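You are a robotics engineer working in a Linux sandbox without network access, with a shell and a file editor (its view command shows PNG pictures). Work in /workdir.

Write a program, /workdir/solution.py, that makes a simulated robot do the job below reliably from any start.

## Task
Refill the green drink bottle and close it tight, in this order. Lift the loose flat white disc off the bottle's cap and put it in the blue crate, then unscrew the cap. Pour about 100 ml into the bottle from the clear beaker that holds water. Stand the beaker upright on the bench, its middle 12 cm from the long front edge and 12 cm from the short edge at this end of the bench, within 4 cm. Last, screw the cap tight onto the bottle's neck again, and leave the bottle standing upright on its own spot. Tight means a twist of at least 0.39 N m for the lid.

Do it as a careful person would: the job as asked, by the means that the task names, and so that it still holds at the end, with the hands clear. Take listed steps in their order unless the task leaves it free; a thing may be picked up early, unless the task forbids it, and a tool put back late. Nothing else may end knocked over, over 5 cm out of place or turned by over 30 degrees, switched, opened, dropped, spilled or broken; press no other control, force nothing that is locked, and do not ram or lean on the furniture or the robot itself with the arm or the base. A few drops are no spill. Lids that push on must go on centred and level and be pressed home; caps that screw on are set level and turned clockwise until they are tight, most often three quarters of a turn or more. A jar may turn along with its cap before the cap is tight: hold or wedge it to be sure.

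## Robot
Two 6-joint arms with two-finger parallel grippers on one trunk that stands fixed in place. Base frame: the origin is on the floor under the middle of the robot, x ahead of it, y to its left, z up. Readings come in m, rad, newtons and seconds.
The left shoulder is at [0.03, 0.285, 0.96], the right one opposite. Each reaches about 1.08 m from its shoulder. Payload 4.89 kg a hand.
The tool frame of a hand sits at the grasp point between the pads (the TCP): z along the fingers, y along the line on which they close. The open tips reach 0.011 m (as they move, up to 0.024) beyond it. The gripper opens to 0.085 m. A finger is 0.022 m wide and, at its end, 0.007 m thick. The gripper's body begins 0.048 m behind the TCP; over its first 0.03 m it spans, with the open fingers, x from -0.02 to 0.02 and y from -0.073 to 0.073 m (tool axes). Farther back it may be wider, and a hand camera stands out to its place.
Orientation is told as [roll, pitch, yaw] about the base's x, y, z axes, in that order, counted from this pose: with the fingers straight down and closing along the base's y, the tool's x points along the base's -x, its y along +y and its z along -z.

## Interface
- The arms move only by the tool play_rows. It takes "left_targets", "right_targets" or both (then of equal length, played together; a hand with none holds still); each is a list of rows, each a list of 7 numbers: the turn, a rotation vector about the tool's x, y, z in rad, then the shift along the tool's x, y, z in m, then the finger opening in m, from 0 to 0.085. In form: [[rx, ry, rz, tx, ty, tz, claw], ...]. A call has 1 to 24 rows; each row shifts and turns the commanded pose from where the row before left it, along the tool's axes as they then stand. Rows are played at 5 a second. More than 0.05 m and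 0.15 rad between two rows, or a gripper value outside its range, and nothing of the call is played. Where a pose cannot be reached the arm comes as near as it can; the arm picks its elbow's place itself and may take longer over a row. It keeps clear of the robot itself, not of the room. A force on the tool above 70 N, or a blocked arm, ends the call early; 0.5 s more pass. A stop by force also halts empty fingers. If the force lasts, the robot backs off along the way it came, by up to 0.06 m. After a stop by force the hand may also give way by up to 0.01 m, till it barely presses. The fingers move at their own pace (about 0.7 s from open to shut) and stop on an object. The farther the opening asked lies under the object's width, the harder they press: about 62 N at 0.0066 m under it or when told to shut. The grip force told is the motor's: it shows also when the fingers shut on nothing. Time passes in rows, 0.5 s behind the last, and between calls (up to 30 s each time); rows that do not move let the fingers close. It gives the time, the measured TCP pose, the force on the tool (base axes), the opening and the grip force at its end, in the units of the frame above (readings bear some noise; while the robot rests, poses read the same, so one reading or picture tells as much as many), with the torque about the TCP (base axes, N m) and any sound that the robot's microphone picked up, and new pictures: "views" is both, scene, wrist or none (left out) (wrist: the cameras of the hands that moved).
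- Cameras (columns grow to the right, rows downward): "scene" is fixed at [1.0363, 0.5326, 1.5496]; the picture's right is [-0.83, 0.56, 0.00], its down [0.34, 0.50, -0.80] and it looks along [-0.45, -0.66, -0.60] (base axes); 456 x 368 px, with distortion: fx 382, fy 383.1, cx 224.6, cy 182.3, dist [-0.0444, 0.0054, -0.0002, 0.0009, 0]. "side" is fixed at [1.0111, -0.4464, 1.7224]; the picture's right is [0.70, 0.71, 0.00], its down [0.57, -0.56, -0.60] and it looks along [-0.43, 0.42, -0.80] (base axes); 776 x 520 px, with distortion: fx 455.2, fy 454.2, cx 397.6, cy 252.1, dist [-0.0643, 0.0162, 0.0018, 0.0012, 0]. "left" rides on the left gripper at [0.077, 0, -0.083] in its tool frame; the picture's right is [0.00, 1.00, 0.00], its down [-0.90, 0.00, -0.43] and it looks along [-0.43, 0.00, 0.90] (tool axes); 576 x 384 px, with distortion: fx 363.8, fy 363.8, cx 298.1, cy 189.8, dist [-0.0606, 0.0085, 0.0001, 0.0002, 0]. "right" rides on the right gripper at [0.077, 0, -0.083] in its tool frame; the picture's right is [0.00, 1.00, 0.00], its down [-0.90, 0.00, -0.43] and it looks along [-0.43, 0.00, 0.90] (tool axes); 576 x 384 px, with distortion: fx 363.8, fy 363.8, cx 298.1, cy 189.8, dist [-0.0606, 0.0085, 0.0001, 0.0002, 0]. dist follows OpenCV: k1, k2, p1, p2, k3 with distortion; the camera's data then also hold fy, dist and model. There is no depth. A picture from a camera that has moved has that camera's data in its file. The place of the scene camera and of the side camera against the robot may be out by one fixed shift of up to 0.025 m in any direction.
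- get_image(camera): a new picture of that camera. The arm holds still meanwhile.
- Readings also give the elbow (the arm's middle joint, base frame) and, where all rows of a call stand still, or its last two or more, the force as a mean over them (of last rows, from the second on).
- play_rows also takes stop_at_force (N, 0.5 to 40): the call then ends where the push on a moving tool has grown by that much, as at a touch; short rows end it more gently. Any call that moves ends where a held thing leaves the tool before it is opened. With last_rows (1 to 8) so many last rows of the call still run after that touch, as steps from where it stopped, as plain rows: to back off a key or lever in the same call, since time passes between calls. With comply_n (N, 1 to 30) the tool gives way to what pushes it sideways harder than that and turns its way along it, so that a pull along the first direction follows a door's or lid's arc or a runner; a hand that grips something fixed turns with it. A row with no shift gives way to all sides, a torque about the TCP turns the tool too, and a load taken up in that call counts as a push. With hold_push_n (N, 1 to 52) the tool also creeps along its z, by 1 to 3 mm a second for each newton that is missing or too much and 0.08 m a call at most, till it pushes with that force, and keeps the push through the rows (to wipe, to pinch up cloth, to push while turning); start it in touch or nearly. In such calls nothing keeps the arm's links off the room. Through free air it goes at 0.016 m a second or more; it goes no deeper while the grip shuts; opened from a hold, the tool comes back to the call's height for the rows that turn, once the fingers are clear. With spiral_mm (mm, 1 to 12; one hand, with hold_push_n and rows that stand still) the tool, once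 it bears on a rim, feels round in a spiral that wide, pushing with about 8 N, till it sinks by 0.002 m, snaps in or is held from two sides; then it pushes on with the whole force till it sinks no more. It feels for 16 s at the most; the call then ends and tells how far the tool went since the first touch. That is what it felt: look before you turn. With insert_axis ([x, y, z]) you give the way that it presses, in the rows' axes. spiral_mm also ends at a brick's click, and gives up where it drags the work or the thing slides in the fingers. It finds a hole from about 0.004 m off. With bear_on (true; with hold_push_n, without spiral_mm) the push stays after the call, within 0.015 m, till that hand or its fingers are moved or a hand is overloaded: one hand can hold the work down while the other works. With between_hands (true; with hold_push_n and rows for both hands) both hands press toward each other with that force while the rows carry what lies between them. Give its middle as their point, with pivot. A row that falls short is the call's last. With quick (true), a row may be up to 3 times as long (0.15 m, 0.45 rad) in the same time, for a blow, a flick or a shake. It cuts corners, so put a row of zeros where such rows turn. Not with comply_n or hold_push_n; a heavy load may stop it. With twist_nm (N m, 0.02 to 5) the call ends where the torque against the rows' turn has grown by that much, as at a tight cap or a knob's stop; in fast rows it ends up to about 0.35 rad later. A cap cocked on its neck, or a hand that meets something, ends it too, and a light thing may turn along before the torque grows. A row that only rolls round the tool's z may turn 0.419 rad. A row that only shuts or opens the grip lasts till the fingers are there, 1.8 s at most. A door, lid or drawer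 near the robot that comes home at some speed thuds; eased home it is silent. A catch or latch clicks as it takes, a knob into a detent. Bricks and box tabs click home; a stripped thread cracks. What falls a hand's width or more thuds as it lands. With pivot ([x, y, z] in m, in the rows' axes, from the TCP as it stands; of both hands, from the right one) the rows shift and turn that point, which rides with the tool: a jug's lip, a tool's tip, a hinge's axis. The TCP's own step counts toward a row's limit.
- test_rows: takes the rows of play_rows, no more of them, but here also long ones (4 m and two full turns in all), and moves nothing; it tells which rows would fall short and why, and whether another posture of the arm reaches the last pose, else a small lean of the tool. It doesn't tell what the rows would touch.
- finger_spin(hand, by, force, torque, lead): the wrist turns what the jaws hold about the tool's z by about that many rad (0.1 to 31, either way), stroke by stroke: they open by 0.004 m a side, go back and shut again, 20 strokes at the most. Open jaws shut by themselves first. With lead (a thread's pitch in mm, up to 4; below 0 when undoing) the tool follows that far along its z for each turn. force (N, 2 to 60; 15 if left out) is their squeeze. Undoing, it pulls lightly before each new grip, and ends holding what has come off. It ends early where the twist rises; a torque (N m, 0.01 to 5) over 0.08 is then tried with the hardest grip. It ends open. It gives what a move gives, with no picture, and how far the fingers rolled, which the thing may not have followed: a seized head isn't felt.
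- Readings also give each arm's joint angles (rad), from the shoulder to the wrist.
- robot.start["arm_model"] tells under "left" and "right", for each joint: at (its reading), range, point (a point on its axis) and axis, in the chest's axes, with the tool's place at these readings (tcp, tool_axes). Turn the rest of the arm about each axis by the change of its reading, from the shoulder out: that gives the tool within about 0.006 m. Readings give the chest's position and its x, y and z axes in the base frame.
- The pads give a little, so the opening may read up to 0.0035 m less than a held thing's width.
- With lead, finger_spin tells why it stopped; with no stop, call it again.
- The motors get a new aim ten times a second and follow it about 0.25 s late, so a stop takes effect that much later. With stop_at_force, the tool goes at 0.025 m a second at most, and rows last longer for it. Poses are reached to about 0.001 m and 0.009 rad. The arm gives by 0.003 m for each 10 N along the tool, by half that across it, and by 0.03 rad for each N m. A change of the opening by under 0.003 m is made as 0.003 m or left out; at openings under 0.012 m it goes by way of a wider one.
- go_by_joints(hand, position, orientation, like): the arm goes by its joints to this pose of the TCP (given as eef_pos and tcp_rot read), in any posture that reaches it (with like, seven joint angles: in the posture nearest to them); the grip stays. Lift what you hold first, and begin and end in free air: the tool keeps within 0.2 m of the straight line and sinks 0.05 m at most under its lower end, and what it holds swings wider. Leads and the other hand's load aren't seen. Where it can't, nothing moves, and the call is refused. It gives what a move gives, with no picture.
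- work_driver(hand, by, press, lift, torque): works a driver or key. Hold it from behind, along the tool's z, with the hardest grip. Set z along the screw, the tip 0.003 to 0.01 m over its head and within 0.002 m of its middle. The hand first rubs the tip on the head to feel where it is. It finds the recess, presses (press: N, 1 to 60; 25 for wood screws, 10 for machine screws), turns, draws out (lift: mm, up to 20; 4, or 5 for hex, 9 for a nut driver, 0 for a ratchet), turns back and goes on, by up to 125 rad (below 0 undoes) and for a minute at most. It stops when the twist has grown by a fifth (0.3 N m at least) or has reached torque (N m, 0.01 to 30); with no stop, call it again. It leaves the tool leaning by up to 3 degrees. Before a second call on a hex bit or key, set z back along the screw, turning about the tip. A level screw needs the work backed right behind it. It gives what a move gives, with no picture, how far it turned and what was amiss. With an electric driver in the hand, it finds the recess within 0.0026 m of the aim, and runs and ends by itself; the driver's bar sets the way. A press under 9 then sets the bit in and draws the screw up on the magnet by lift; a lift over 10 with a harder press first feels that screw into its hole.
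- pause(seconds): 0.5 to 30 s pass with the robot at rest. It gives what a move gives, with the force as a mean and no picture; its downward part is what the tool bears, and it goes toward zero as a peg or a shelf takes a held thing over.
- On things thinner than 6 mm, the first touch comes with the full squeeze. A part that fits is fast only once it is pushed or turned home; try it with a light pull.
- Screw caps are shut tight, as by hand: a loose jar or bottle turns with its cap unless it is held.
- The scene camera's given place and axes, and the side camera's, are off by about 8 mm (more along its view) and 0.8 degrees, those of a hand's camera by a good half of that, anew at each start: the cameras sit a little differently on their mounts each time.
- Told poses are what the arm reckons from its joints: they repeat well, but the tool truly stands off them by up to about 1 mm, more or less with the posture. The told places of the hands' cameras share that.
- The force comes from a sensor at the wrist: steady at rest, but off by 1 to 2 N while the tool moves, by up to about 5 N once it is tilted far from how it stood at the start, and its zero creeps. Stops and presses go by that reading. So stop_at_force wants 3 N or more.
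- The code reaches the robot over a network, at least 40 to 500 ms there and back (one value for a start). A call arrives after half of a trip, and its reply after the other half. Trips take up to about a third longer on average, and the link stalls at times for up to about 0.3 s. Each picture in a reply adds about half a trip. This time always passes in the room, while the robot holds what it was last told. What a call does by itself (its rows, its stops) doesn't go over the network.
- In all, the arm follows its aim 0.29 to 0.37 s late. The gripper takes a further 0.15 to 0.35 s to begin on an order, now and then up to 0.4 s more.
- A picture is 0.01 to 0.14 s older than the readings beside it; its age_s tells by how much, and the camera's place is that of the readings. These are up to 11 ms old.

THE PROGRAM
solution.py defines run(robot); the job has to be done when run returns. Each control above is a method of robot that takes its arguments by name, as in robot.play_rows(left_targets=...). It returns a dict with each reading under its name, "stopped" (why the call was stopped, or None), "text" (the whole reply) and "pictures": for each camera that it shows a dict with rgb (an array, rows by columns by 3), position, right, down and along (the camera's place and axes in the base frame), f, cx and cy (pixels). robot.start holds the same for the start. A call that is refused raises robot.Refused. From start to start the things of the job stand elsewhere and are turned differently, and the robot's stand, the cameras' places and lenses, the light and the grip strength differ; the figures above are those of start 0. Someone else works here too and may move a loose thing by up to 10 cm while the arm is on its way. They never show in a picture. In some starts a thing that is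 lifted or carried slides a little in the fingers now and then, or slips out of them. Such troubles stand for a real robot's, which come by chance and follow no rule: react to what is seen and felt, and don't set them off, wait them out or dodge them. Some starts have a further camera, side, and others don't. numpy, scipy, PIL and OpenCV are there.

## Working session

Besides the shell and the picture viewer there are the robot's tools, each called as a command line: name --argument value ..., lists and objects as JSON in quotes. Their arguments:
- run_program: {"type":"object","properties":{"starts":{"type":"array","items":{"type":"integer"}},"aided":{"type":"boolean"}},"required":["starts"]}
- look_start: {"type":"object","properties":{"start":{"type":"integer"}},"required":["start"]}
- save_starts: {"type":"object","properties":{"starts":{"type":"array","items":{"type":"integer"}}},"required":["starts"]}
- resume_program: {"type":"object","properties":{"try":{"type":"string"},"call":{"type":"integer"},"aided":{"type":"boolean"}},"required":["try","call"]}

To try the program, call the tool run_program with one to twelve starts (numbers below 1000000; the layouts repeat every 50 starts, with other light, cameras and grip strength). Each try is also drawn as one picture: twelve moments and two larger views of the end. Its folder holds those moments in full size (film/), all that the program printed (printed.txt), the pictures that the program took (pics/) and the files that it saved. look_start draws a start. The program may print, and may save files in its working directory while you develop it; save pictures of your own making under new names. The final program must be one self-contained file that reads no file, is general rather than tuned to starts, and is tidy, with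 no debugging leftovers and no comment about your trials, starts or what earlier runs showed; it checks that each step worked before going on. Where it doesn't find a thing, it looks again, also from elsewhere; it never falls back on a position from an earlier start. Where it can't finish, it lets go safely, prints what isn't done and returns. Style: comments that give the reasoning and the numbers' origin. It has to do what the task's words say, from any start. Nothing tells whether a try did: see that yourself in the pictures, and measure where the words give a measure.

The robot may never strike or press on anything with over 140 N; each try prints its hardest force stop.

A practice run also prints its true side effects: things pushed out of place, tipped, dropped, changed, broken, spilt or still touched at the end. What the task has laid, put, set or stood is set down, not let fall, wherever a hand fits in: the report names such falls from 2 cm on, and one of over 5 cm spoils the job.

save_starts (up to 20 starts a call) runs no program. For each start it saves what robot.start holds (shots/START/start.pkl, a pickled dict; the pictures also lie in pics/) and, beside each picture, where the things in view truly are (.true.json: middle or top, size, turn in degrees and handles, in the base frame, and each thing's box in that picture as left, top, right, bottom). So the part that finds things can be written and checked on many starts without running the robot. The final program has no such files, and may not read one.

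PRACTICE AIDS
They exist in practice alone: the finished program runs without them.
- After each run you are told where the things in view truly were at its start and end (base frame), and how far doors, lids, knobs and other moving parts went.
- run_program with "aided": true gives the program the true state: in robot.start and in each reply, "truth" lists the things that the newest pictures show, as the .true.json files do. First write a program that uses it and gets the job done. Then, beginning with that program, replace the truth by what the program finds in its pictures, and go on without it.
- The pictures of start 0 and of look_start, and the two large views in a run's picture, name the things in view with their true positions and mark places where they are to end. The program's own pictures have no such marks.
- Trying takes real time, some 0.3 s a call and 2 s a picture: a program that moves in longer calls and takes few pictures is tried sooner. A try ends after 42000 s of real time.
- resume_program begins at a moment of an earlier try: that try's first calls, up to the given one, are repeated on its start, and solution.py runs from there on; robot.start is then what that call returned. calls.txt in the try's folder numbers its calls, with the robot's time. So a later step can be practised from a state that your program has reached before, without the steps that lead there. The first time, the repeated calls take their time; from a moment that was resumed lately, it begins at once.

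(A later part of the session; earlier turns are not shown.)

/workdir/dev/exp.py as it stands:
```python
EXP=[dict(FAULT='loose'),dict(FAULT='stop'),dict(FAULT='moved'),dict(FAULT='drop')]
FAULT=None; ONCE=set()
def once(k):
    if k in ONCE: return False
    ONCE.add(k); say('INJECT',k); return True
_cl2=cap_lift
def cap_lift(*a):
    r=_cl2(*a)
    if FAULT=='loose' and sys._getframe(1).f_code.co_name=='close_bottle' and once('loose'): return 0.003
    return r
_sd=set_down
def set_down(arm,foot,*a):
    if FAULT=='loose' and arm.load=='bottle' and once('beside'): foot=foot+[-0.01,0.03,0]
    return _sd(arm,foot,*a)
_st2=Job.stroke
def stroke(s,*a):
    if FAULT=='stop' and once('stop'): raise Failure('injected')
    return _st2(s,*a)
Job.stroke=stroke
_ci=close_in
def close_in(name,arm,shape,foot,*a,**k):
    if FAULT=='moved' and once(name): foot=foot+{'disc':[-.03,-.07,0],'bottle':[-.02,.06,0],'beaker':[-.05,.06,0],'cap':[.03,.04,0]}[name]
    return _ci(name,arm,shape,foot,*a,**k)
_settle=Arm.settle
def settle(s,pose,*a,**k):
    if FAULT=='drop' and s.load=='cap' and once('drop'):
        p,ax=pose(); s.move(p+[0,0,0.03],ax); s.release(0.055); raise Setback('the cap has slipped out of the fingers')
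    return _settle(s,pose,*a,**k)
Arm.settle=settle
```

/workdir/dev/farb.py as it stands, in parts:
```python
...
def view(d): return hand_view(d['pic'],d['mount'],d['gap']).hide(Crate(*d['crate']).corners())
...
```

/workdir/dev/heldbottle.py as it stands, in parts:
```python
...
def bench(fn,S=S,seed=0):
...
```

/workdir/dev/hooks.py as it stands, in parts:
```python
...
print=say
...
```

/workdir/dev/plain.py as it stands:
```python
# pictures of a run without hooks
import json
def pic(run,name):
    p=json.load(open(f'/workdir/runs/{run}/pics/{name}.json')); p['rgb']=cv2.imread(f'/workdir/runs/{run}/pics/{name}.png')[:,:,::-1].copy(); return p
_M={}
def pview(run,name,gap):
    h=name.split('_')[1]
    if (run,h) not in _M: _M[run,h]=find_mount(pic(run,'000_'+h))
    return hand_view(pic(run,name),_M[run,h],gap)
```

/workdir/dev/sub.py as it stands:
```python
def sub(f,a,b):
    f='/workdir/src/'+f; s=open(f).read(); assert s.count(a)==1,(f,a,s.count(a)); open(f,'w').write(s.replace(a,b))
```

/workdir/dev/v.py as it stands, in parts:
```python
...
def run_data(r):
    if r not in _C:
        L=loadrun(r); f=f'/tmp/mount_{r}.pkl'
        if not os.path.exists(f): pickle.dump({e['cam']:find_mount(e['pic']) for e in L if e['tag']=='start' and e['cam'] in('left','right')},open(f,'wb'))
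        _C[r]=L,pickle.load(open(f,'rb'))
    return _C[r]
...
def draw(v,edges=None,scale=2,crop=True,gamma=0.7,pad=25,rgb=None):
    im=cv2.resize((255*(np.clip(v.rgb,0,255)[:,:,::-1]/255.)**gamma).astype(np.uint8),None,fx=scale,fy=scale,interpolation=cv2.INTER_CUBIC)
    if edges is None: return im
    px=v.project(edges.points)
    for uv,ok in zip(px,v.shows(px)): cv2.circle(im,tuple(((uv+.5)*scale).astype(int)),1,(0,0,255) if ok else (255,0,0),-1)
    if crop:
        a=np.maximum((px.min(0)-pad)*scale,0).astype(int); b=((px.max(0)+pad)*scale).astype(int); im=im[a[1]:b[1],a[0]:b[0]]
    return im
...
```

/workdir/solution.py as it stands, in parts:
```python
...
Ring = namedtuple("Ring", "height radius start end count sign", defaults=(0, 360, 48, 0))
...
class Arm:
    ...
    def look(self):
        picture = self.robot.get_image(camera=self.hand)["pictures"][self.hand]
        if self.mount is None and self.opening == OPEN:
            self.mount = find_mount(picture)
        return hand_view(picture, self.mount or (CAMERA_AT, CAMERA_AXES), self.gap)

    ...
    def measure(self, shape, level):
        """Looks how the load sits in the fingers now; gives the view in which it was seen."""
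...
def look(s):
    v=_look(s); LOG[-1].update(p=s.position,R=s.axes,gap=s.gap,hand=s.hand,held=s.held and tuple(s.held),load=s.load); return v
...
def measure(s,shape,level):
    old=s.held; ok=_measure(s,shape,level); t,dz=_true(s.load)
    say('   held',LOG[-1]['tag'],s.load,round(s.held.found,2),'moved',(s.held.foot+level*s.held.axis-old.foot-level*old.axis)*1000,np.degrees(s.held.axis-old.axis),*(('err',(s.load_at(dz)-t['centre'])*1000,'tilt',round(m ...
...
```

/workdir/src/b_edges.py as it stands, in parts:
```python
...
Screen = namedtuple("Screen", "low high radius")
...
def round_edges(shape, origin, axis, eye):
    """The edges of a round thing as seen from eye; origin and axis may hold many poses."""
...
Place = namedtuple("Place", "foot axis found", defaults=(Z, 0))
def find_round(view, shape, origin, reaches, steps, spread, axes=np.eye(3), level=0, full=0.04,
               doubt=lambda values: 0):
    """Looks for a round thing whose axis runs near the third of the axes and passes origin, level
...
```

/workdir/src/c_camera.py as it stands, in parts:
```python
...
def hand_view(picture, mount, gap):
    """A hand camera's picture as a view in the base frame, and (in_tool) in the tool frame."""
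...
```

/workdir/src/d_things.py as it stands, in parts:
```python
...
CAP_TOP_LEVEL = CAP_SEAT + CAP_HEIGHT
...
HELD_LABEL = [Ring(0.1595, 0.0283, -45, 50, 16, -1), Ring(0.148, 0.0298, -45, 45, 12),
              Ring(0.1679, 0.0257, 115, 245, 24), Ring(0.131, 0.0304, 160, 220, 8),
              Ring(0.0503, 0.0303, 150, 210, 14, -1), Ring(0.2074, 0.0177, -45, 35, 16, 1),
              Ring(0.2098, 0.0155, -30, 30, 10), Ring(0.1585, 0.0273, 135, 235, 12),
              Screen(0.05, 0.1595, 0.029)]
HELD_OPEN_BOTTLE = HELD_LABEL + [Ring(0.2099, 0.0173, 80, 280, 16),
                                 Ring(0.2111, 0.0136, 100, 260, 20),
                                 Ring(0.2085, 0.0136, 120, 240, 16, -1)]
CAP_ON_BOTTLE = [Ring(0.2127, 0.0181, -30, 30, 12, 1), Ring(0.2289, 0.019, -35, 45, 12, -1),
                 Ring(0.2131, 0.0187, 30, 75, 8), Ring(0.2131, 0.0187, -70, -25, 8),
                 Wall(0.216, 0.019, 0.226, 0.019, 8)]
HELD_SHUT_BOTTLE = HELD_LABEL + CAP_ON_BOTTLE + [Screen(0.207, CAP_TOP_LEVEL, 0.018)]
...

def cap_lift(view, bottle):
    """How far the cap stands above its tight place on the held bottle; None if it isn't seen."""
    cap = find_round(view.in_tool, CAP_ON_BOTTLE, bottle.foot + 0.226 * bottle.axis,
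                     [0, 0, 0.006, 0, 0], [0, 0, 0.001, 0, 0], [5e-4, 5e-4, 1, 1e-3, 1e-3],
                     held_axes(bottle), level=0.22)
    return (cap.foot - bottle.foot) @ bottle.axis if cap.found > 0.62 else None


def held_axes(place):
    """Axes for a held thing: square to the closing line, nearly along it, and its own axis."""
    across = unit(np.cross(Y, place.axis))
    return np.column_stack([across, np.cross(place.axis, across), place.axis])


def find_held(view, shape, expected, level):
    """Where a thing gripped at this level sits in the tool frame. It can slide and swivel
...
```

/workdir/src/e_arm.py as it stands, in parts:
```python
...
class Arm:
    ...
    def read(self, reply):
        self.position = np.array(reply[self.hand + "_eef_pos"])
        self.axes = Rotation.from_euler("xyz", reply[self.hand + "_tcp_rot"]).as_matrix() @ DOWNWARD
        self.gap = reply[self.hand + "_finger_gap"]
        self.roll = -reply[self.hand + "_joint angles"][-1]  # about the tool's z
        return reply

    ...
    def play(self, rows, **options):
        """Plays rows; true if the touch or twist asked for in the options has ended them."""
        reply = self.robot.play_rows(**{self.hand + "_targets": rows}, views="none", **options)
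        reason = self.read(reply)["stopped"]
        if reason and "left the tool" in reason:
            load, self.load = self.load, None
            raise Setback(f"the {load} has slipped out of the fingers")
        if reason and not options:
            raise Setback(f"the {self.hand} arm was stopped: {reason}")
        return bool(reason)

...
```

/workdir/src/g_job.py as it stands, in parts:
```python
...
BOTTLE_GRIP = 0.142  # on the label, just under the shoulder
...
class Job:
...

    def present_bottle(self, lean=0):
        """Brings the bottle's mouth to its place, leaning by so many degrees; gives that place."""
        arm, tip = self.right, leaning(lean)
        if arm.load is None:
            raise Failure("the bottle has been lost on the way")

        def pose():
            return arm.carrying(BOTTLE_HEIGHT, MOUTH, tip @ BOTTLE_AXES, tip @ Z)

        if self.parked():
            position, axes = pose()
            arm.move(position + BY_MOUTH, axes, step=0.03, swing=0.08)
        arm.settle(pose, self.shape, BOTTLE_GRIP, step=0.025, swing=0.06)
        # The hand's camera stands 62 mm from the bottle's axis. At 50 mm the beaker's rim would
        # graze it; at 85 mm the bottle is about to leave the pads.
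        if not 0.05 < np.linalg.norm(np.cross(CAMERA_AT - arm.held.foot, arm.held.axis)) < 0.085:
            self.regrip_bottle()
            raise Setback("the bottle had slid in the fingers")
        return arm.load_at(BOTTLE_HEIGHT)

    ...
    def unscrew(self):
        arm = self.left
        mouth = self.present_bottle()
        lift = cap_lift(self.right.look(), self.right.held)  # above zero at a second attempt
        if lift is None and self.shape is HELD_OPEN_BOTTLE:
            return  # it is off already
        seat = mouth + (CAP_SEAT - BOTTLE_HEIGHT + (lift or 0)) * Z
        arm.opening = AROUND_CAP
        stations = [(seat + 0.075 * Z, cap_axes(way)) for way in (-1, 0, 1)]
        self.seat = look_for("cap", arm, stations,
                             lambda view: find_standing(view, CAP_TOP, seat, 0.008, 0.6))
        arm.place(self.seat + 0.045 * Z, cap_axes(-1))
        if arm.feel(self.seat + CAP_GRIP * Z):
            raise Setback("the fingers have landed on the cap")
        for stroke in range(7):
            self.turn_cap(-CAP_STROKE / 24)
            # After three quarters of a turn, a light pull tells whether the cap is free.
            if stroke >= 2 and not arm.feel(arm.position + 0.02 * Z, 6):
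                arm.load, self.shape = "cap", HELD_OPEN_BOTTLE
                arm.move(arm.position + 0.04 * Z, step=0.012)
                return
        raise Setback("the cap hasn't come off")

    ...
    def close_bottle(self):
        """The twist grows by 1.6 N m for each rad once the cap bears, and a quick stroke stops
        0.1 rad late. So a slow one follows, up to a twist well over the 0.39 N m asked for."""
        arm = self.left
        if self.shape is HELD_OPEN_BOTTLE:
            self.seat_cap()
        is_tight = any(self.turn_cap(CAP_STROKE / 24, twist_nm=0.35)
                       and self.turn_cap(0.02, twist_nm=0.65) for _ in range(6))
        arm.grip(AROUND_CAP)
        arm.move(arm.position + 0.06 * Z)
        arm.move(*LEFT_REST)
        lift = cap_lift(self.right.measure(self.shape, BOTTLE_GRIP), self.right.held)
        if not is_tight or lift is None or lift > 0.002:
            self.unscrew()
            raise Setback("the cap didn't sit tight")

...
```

run_program --starts '[40,42,45,46]' --aided true

```text
start 40: the program ran to its end; ended at 493 s after 224 calls; force stops 0; side effects: none; picture: runs/036_start40/film.png
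truly, at the start (base frame, m): plastic lid middle [0.96, -0.064, 1.014], turned -90.0 degrees; sample crate middle [0.711, -0.086, 0.83], turned 33.0 degrees; drink bottle middle [0.96, -0.064, 0.892], turned -35.0 degrees; beaker middle [0.817, 0.246, 0.841], turned 97.0 degrees; lab bench middle [1.027, -1.565, 0.39], turned -90.0 degrees
truly, at the end (base frame, m): plastic lid middle [0.767, -0.118, 0.789], turned -82.0 degrees; sample crate middle [0.711, -0.086, 0.83], turned 33.0 degrees; drink bottle middle [0.96, -0.064, 0.892], turned -40.0 degrees; beaker middle [0.671, 0.197, 0.841], turned 93.0 degrees; lab bench middle [1.027, -1.565, 0.39], turned -90.0 degrees; lid middle [0.96, -0.064, 1.0], turned -6.0 degrees; sample bag middle [0.657, -0.032, 0.845], turned 123.0 degrees; sample bag middle [0.623, -0.046, 0.848], turned 123.0 degrees; sample bag middle [0.614, -0.059, 0.845], turned 123.0 degrees; sample bag middle [0.705, 0.0, 0.836], turned 123.0 degrees; sample bag middle [0.673, -0.014, 0.837], turned 123.0 degrees; sample bag middle [0.68, -0.003, 0.842], turned 123.0 degrees; sample bag middle [0.639, -0.029, 0.841], turned 123.0 degrees; silica gel packet middle [0.904, -0.362, 0.783], turned -84.0 degrees; test order form middle [0.824, -0.41, 0.78], its own corners [[0.794, -0.514, 0.78], [0.912, -0.473, 0.78], [0.854, -0.306, 0.78], [0.736, -0.347, 0.78]], 100% lying open; lid middle [1.102, -0.247, 0.86], turned -90.0 degrees
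   0.0 EXP 2 {'FAULT': 'moved'}
  18.2 INJECT disc
  23.0 Trying again: the disc isn't where it was seen.
  91.0 INJECT bottle
  95.4 Trying again: the bottle isn't where it was seen.
 229.1 INJECT beaker
 234.4 Trying again: the beaker isn't where it was seen.
 302.4 STROKE of 100 water 335 onset 51.5
 328.8 POURED gone 98
 353.4 INJECT cap
 356.6 Trying again: the cap isn't where it was seen.

start 42: the program ran to its end; ended at 332 s after 189 calls; force stops 0; side effects: none; picture: runs/036_start42/film.png
truly, at the start (base frame, m): plastic lid middle [0.91, -0.065, 1.014], turned -90.0 degrees; sample crate middle [0.609, -0.043, 0.83], turned 175.0 degrees; drink bottle middle [0.91, -0.065, 0.892], turned -35.0 degrees; beaker middle [0.776, 0.24, 0.841], turned -106.0 degrees; lab bench middle [0.977, -1.565, 0.39], turned -90.0 degrees; sample bag middle [0.583, -0.128, 0.842], turned -95.0 degrees; sample bag middle [0.561, -0.114, 0.836], turned -95.0 degrees; sample bag middle [0.619, -0.119, 0.845], turned -95.0 degrees; sample bag middle [0.596, -0.123, 0.837], turned -95.0 degrees; sample bag middle [0.632, -0.132, 0.841], turned -95.0 degrees; sample bag middle [0.655, -0.128, 0.848], turned -95.0 degrees; sample bag middle [0.669, -0.123, 0.845], turned -95.0 degrees
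truly, at the end (base frame, m): plastic lid middle [0.643, 0.014, 0.789], turned -119.0 degrees; sample crate middle [0.609, -0.043, 0.83], turned 175.0 degrees; drink bottle middle [0.91, -0.065, 0.892], turned -38.0 degrees; beaker middle [0.617, 0.196, 0.841], turned -103.0 degrees; lab bench middle [0.977, -1.565, 0.39], turned -90.0 degrees; lid middle [0.91, -0.065, 1.0], turned -9.0 degrees; sample bag middle [0.669, -0.123, 0.845], turned -95.0 degrees; sample bag middle [0.655, -0.128, 0.848], turned -95.0 degrees; sample bag middle [0.632, -0.132, 0.841], turned -95.0 degrees; sample bag middle [0.619, -0.119, 0.845], turned -95.0 degrees; sample bag middle [0.595, -0.123, 0.837], turned -95.0 degrees; sample bag middle [0.583, -0.128, 0.842], turned -95.0 degrees; sample bag middle [0.561, -0.114, 0.836], turned -95.0 degrees; silica gel packet middle [0.854, -0.362, 0.783], turned -84.0 degrees; test order form middle [0.774, -0.41, 0.78], its own corners [[0.743, -0.514, 0.78], [0.862, -0.473, 0.78], [0.804, -0.307, 0.78], [0.686, -0.347, 0.78]], 100% lying open; lid middle [1.052, -0.247, 0.86], turned -90.0 degrees
   0.0 EXP 3 {'FAULT': 'drop'}
 141.0 INJECT drop
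 144.9 Trying again: the cap has slipped out of the fingers.
 199.0 STROKE of 100 water 271 onset 57.8
 216.8 POURED gone 110

start 45: the program ran to its end; ended at 639 s after 336 calls; force stops 0; side effects: none; picture: runs/036_start45/film.png
truly, at the start (base frame, m): plastic lid middle [0.86, -0.065, 1.014], turned -90.0 degrees; sample crate middle [0.626, -0.134, 0.83], turned 174.0 degrees; drink bottle middle [0.86, -0.065, 0.892], turned -35.0 degrees; beaker middle [0.687, 0.154, 0.841], turned -139.0 degrees; lab bench middle [0.927, -1.565, 0.39], turned -90.0 degrees
truly, at the end (base frame, m): plastic lid middle [0.657, -0.079, 0.789], turned -120.0 degrees; sample crate middle [0.626, -0.134, 0.83], turned 174.0 degrees; drink bottle middle [0.861, -0.064, 0.892], turned -40.0 degrees; beaker middle [0.568, 0.196, 0.841], turned -140.0 degrees; lab bench middle [0.927, -1.565, 0.39], turned -90.0 degrees; lid middle [0.861, -0.064, 1.0], turned 102.0 degrees; sample bag middle [0.67, -0.22, 0.848], turned -96.0 degrees; sample bag middle [0.685, -0.215, 0.845], turned -96.0 degrees; sample bag middle [0.635, -0.21, 0.845], turned -96.0 degrees; sample bag middle [0.647, -0.224, 0.841], turned -96.0 degrees; sample bag middle [0.611, -0.214, 0.837], turned -96.0 degrees; sample bag middle [0.599, -0.219, 0.842], turned -96.0 degrees; sample bag middle [0.577, -0.205, 0.836], turned -96.0 degrees; silica gel packet middle [0.804, -0.362, 0.783], turned -84.0 degrees; test order form middle [0.724, -0.41, 0.78], its own corners [[0.693, -0.514, 0.78], [0.812, -0.473, 0.78], [0.754, -0.307, 0.78], [0.636, -0.347, 0.78]], 100% lying open; lid middle [1.002, -0.247, 0.86], turned -90.0 degrees
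   0.0 EXP 0 {'FAULT': 'loose'}
 213.9 STROKE of 100 water 337 onset 51.3
 234.3 POURED gone 94
 342.2 INJECT loose
 393.6 Trying again: the cap didn't sit tight.
 511.6 Trying again: the cap didn't sit tight.
 579.7 INJECT beside
 594.4 Trying again: the bottle stands beside its spot.

start 46: the program ran to its end; ended at 289 s after 147 calls; force stops 0; side effects: none; picture: runs/036_start46/film.png
truly, at the start (base frame, m): plastic lid middle [0.96, -0.065, 1.014], turned -90.0 degrees; sample crate middle [0.698, -0.127, 0.83], turned -99.0 degrees; drink bottle middle [0.96, -0.065, 0.892], turned -35.0 degrees; beaker middle [0.727, 0.096, 0.841], turned 10.0 degrees; lab bench middle [1.027, -1.565, 0.39], turned -90.0 degrees
truly, at the end (base frame, m): plastic lid middle [0.642, -0.088, 0.789], turned -34.0 degrees; sample crate middle [0.698, -0.127, 0.83], turned -99.0 degrees; drink bottle middle [0.96, -0.064, 0.892], turned -40.0 degrees; beaker middle [0.67, 0.196, 0.841], turned 13.0 degrees; lab bench middle [1.027, -1.565, 0.39], turned -90.0 degrees; sample bag middle [0.781, -0.16, 0.842], turned -9.0 degrees; sample bag middle [0.775, -0.123, 0.845], turned -9.0 degrees; sample bag middle [0.777, -0.147, 0.837], turned -9.0 degrees; sample bag middle [0.765, -0.18, 0.836], turned -9.0 degrees; sample bag middle [0.789, -0.112, 0.841], turned -9.0 degrees; sample bag middle [0.786, -0.088, 0.848], turned -9.0 degrees; sample bag middle [0.783, -0.074, 0.845], turned -9.0 degrees; silica gel packet middle [0.904, -0.362, 0.783], turned -84.0 degrees; test order form middle [0.824, -0.41, 0.78], its own corners [[0.793, -0.514, 0.78], [0.912, -0.473, 0.78], [0.854, -0.307, 0.78], [0.736, -0.347, 0.78]], 100% lying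 open; lid middle [1.102, -0.247, 0.86], turned -90.0 degrees; monitor middle [1.184, -0.326, 1.035], turned -90.0 degrees
   0.0 EXP 1 {'FAULT': 'stop'}
 227.5 INJECT stop
 227.5 Stopped: injected.
 227.5 Not done: pour the water; stand the beaker at its goal; screw the cap tight; stand the bottle on its spot.
```

```bash
cd /workdir; awk '$1+0>280 && $1+0<580' runs/036_start45/log.txt | grep -v " find " | cut -c1-250 | sed "s/close_bottle/cb/; s/play_rows//; s/present_bottle/pb/; s/<genexpr>\///"
```

```text
 280.8    held cb/seat_cap/pb bottle 0.63 moved [-0.  -0.1 -0.1] [0.  0.1 0. ] err [-0.4 -0.1 -0.1] tilt 0.4 1
 284.9    held cb/seat_cap cap 0.92 moved [-0.3  1.   8.6] [-0.5  1.1  0. ] err [ 0.3 -0.1  0.2] tilt 1.1 0
 287.5    held cb/seat_cap cap 1.0 moved [-0.2  0.   0.2] [0.1 0.1 0. ] err [ 0.1 -0.6 -0.4] tilt 0.2 1
 291.8    cb/seat_cap  {'stop_at_force': 4} stopped in row 5 (left hand): the force on the tool changed  p [ 580.3   99.1 1179.4] F [0.1, 0.9, 0.7] M -0.01 
 296.6    cb/seat_cap  {'hold_push_n': 8, 'spiral_mm': 4} stopped in row 4 (left hand): it sank and bears again, or is p [ 582.6   99.8 1168.2] F [1.0, 1.4, 2.3] M -0.01 
 300.6    cb/seat_cap  {'hold_push_n': 6, 'twist_nm': 0.2} None p [ 581.   100.  1165.4] F [0.5, -0.1, 5.9] M 0.04 
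 325.9    cb/turn_cap  {'twist_nm': 0.35} stopped in row 17 (left hand): the torque grew by the amount p [ 582.2   99.9 1157.1] F [0.1, 1.6, 1.2] M -0.36 
 335.7    cb/turn_cap  {'twist_nm': 0.65} stopped in row 9 (left hand): the torque grew by the amount  p [ 582.6  100.  1155.3] F [0.3, 0.6, 0.5] M 0.06 
 342.2    held cb bottle 0.63 moved [-0.6  0.1  0.5] [0.2 0.1 0.5] err [-1.3 -0.1  4.2] tilt 0.8 1
 342.2    cap_lift 0.7
 342.2 INJECT loose
 345.8    held cb/unscrew/pb bottle 0.62 moved [ 0. -0. -0.] [0. 0. 0.] err [-0.5 -0.3 -0.2] tilt 0.1 0
 345.8    cap_lift 0.8
 393.6 Trying again: the cap didn't sit tight.
 396.8    held cb/seat_cap/pb bottle 0.61 moved [ 0.5 -0.1 -0.4] [-0.   0.  -0.1] err [-0.4  0.3  0.9] tilt 0.1 0
 399.8    held cb/seat_cap cap 0.94 moved [-1.2 -0.1 -3.9] [-0.1  0.8  0. ] err [-0.1 -0.5  0.5] tilt 0.8 0
 401.3    held cb/seat_cap cap 0.92 moved [-0.  0.  0.] [ 0. -0. -0.] err [-0.2 -0.6 -0.4] tilt 0.1 1
 404.6    cb/seat_cap  {'stop_at_force': 4} stopped in row 5 (left hand): the force on the tool changed  p [ 579.5   99.8 1167. ] F [0.1, 0.9, 0.8] M -0.02 
 411.6    cb/seat_cap  {'hold_push_n': 8, 'spiral_mm': 4} stopped in row 4 (left hand): it sank and bears again, or is p [ 579.5  102.1 1155.6] F [0.0, 0.7, 2.3] M -0.01 
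 415.7    cb/seat_cap  {'hold_push_n': 6, 'twist_nm': 0.2} None p [ 579.9  100.9 1152.3] F [0.8, -2.2, 4.7] M 0.01 
 441.3    cb/turn_cap  {'twist_nm': 0.35} stopped in row 17 (left hand): the torque grew by the amount p [ 581.6  100.5 1156.8] F [0.8, 0.4, 0.6] M -0.18 
 452.1    cb/turn_cap  {'twist_nm': 0.65} stopped in row 12 (left hand): the torque grew by the amount p [ 580.5  100.6 1155.7] F [0.0, 0.8, 0.1] M 0.02 
 458.4    held cb bottle 0.64 moved [-0.5  0.1  0.4] [ 0.  -0.   0.1] err [-0.2 -0.7  4.4] tilt 0.1 0
 458.4    cap_lift None
 461.9    held cb/unscrew/pb bottle 0.62 moved [0. 0. 0.] [-0.  0. -0.] err [-0.2  0.2 -0.3] tilt 0.1 0
 461.9    cap_lift 0.7
 511.6 Trying again: the cap didn't sit tight.
 515.9    held cb/seat_cap/pb bottle 0.57 moved [ 0.4 -0.1 -0.4] [-0. -0. -0.] err [-0.7  0.2  0. ] tilt 0.1 0
 520.1    held cb/seat_cap cap 0.94 moved [-0.8  0.2 -2. ] [-0.4  0.7  0. ] err [ 0.2  0.3 -0.4] tilt 0.3 0
 521.7    held cb/seat_cap cap 0.92 moved [ 0. -0.  0.] [ 0.  -0.1 -0. ] err [-0.5  0.5 -0.2] tilt 0.1 1
 525.2    cb/seat_cap  {'stop_at_force': 4} stopped in row 7 (left hand): the force on the tool changed  p [ 579.2   99.6 1160.6] F [1.3, 0.7, 0.6] M -0.04 
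 528.9    cb/seat_cap  {'hold_push_n': 6, 'twist_nm': 0.2} None p [ 578.2  100.1 1158.6] F [2.5, -1.1, 5.4] M 0.0 
 554.2    cb/turn_cap  {'twist_nm': 0.35} stopped in row 17 (left hand): the torque grew by the amount p [ 579.4   99.7 1160.2] F [1.1, 0.7, 0.2] M -0.36 
 564.8    cb/turn_cap  {'twist_nm': 0.65} stopped in row 8 (left hand): the torque grew by the amount  p [ 578.7  100.5 1159.7] F [-0.5, 0.8, 0.1] M 0.24 
 571.1    held cb bottle 0.6 moved [-0.5  0.2  0.4] [-0.1 -0.1 -0.3] err [0.8 0.2 0.4] tilt 0.4 0
 571.1    cap_lift 0.8
 579.7    held stand_bottle bottle 0.61 moved [ 0.1 -0.1 -0.1] [0. 0. 0.] err [-0.6 -0.   0.1] tilt 0.2 0
 579.7 INJECT beside
```

```bash
cd /workdir; cat > /tmp/t.py <<'E'
exec(open('/workdir/dev/heldbottle.py').read())
def lift(view,bottle,shape=CAP_ON_BOTTLE):
    cap = find_round(view.in_tool, shape, bottle.foot + 0.226 * bottle.axis,
                     [0, 0, 0.006, 0, 0], [0, 0, 0.001, 0, 0], [5e-4, 5e-4, 1, 1e-3, 1e-3], held_axes(bottle), level=0.22)
    return (cap.foot - bottle.foot) @ bottle.axis*1000, cap.found,cap
L,M=run_data('036_start45'); ims=[]
X45=[dict(run='45',tag=e['tag'],v=hand_view(e['pic'],M['right'],e['gap']),held=e['held']) for e in L if e['tag'] in('close_bottle','unscrew') and e['cam']=='right']
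for d in X45:
    p=find_held(d['v'],HELD_SHUT_BOTTLE,Place(*d['held']),.142); l=lift(d['v'],p); print(d['tag'],round(p.found,2),np.round(l[:2],2))
    if len(ims)<2 and d['tag']=='close_bottle': ims.append(draw(d['v'].in_tool,round_edges(HELD_SHUT_BOTTLE if ims else CAP_ON_BOTTLE,*(p if ims else l[2])[:2],d['v'].in_tool.position),scale=2,crop=False)[:,250:900])
cv2.imwrite('/tmp/m.png',np.hstack(ims))
r=[]
for d in S:
    if d['tag'][:3] in('tig','clo'):
        p=find_held(d['v'],HELD_SHUT_BOTTLE,Place(d['foot'],d['ax']),.142); r.append(lift(d['v'],p)[:2])
r=np.array(r); print('shut lift',np.sort(r[:,0]).round(1),'found',np.sort(r[:,1]).round(2))
r=[]
for d in [d for d in D if not d['shut']][::3]:
    v=hand_view(d['pic'],d['M'],d['gap']); p=find_held(v,HELD_OPEN_BOTTLE,Place(*d['held']),.142); r.append(lift(v,p)[:2])
r=np.array(r); print('open found',np.sort(r[:,1]).round(2))
E
python3 /tmp/t.py
```

```text
unscrew 0.73 [0.02 0.75]
close_bottle 0.63 [0.75 0.62]
close_bottle 0.64 [0.12 0.61]
close_bottle 0.6 [0.79 0.7 ]
shut lift [-0.2 -0.2 -0.1  0.   0.1  0.1  0.1  0.1  0.1  0.2  0.2  0.3  0.3  0.3  0.4  0.4] found [0.75 0.8  0.82 0.84 0.88 0.88 0.89 0.89 0.89 0.92 0.92 0.93 0.95 0.96 0.97 1.  ]
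open found [0.14 0.18 0.21 0.22 0.25 0.25 0.25 0.26 0.27 0.28 0.28 0.28 0.28 0.29 0.29 0.29 0.29 0.3  0.32 0.33 0.34 0.36 0.45 0.46 0.46 0.46 0.5  0.5  0.5  0.52 0.52]
```

View /tmp/m.png

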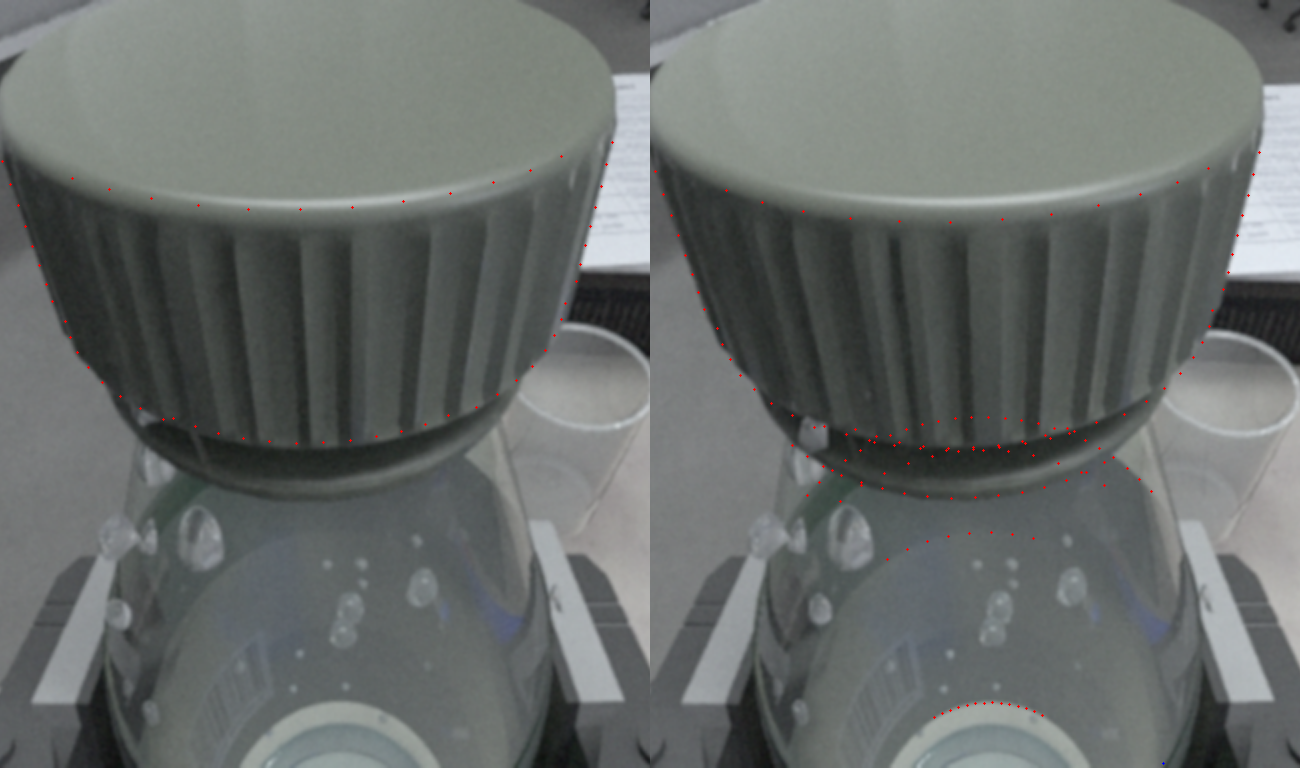

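```bash
cd /workdir; cat > /tmp/t.py <<'E'
exec(open('/workdir/dev/heldbottle.py').read())
CAP_ON_BOTTLE[0]=CAP_ON_BOTTLE[0]._replace(sign=0); HELD_SHUT_BOTTLE=HELD_LABEL + CAP_ON_BOTTLE + [Screen(0.207, CAP_TOP_LEVEL, 0.018)]
def lift(view,bottle,shape=CAP_ON_BOTTLE):
    cap = find_round(view.in_tool, shape, bottle.foot + 0.226 * bottle.axis,
                     [0, 0, 0.006, 0, 0], [0, 0, 0.001, 0, 0], [5e-4, 5e-4, 1, 1e-3, 1e-3], held_axes(bottle), level=0.22)
    return (cap.foot - bottle.foot) @ bottle.axis*1000, cap.found,cap
if sys.argv[1]=='a':
  L,M=run_data('036_start45'); ims=[]
  X45=[dict(run='45',tag=e['tag'],v=hand_view(e['pic'],M['right'],e['gap']),held=e['held']) for e in L if e['tag'] in('close_bottle','unscrew') and e['cam']=='right']
  for d in X45:
    p=find_held(d['v'],HELD_SHUT_BOTTLE,Place(*d['held']),.142); l=lift(d['v'],p); print(d['tag'],round(p.found,2),np.round(l[:2],2))
  r=[]
  for d in S:
    if d['tag'][:3] in('tig','clo') or d['tag'][:3]=='sta':
        p=find_held(d['v'],HELD_SHUT_BOTTLE,Place(d['foot'],d['ax']),.142); r.append(lift(d['v'],p)[:2])
  r=np.array(r); print('shut lift',np.sort(r[:,0]).round(1),'found',np.sort(r[:,1]).round(2))
  r=[]
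  for d in [d for d in D if not d['shut']][::3]:
    v=hand_view(d['pic'],d['M'],d['gap']); p=find_held(v,HELD_OPEN_BOTTLE,Place(*d['held']),.142); r.append(lift(v,p)[:2])
  r=np.array(r); print('open found',np.sort(r[:,1]).round(2))
else:
  bench(lambda v,e:find_held(v,HELD_SHUT_BOTTLE,e,.142))
E
python3 /tmp/t.py a & python3 /tmp/t.py b; wait
```

```text
unscrew 0.77 [-0.    0.82]
close_bottle 0.64 [0.14 0.75]
close_bottle 0.75 [0.09 0.8 ]
close_bottle 0.68 [0.06 0.8 ]
shut lift [-0.3 -0.2 -0.1 -0.1 -0.  -0.  -0.  -0.   0.   0.   0.   0.   0.   0.1  0.1  0.1  0.1  0.1  0.1  0.1  0.1  0.1  0.2  0.2  0.2  0.2  0.3  0.3  0.3  0.3  0.3  0.4  0.4  0.4  0.5  0.5] found [0.75 0.77 0.84 0.84 0.86 0.86 0.88 0.88 0.88 0.88 0.89 0.89 0.91 0.91 0.91 0.91 0.91 0.91 0.92 0.92 0.92 0.93 0.93 0.93 0.94 0.95 0.95 0.95 0.95 0.96 0.96 0.96 0.97 0.97 0.98 1.  ]
open found [0.17 0.18 0.18 0.25 0.27 0.29 0.3  0.32 0.33 0.33 0.35 0.36 0.36 0.36 0.36 0.38 0.38 0.41 0.41 0.42 0.43 0.45 0.46 0.46 0.46 0.47 0.5  0.5  0.52 0.52 0.54]
69 med [-0.39  0.16 -0.46 -0.3  -0.27 -0.23] sd [1.56 0.88 1.14 1.29 0.64 1.36] found min/mean 0.6 0.81 bad []
```

```bash
cd /workdir; python3 - <<'E'
exec(open('/workdir/dev/sub.py').read())
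sub('d_things.py','Ring(0.2127, 0.0181, -30, 30, 12, 1)','Ring(0.2127, 0.0181, -30, 30, 12)')
sub('d_things.py','''def cap_lift(view, bottle):
    """How far the cap stands above its tight place on the held bottle; None if it isn't seen."""''','''def cap_lift(view, bottle, least):
    """How far the cap stands above its tight place on the held bottle; None if less than the
    least share of its edges is seen. The bare neck can feign about half of them."""''')
sub('d_things.py','if cap.found > 0.62 else None','if cap.found > least else None')
sub('g_job.py','''        lift = cap_lift(self.right.look(), self.right.held)  # above zero at a second attempt''','''        lift = cap_lift(self.right.look(), self.right.held, 0.62)  # above zero at a second attempt''')
sub('g_job.py','''        lift = cap_lift(self.right.measure(self.shape, BOTTLE_GRIP), self.right.held)
''','''        # The fingers have just felt the cap, so fewer of its edges will do.
        lift = cap_lift(self.right.measure(self.shape, BOTTLE_GRIP), self.right.held, 0.45)
''')
E
echo "EXP=[]" > dev/exp_none.py; mv dev/exp.py dev/exp_faults.py; cp dev/exp_none.py dev/exp.py
./build.sh; awk 'length>100{print FILENAME": "FNR": "length": "$0}' solution.py; tail -5 solution.py; cp solution.py dev/solution_v3.py
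```

```text
            to_do.pop(0)
    except (Failure, robot.Refused) as failure:
        print(f"Stopped: {failure}.")
        print("Not done: " + "; ".join(words for words, _ in to_do) + ".")
        job.let_go()
```

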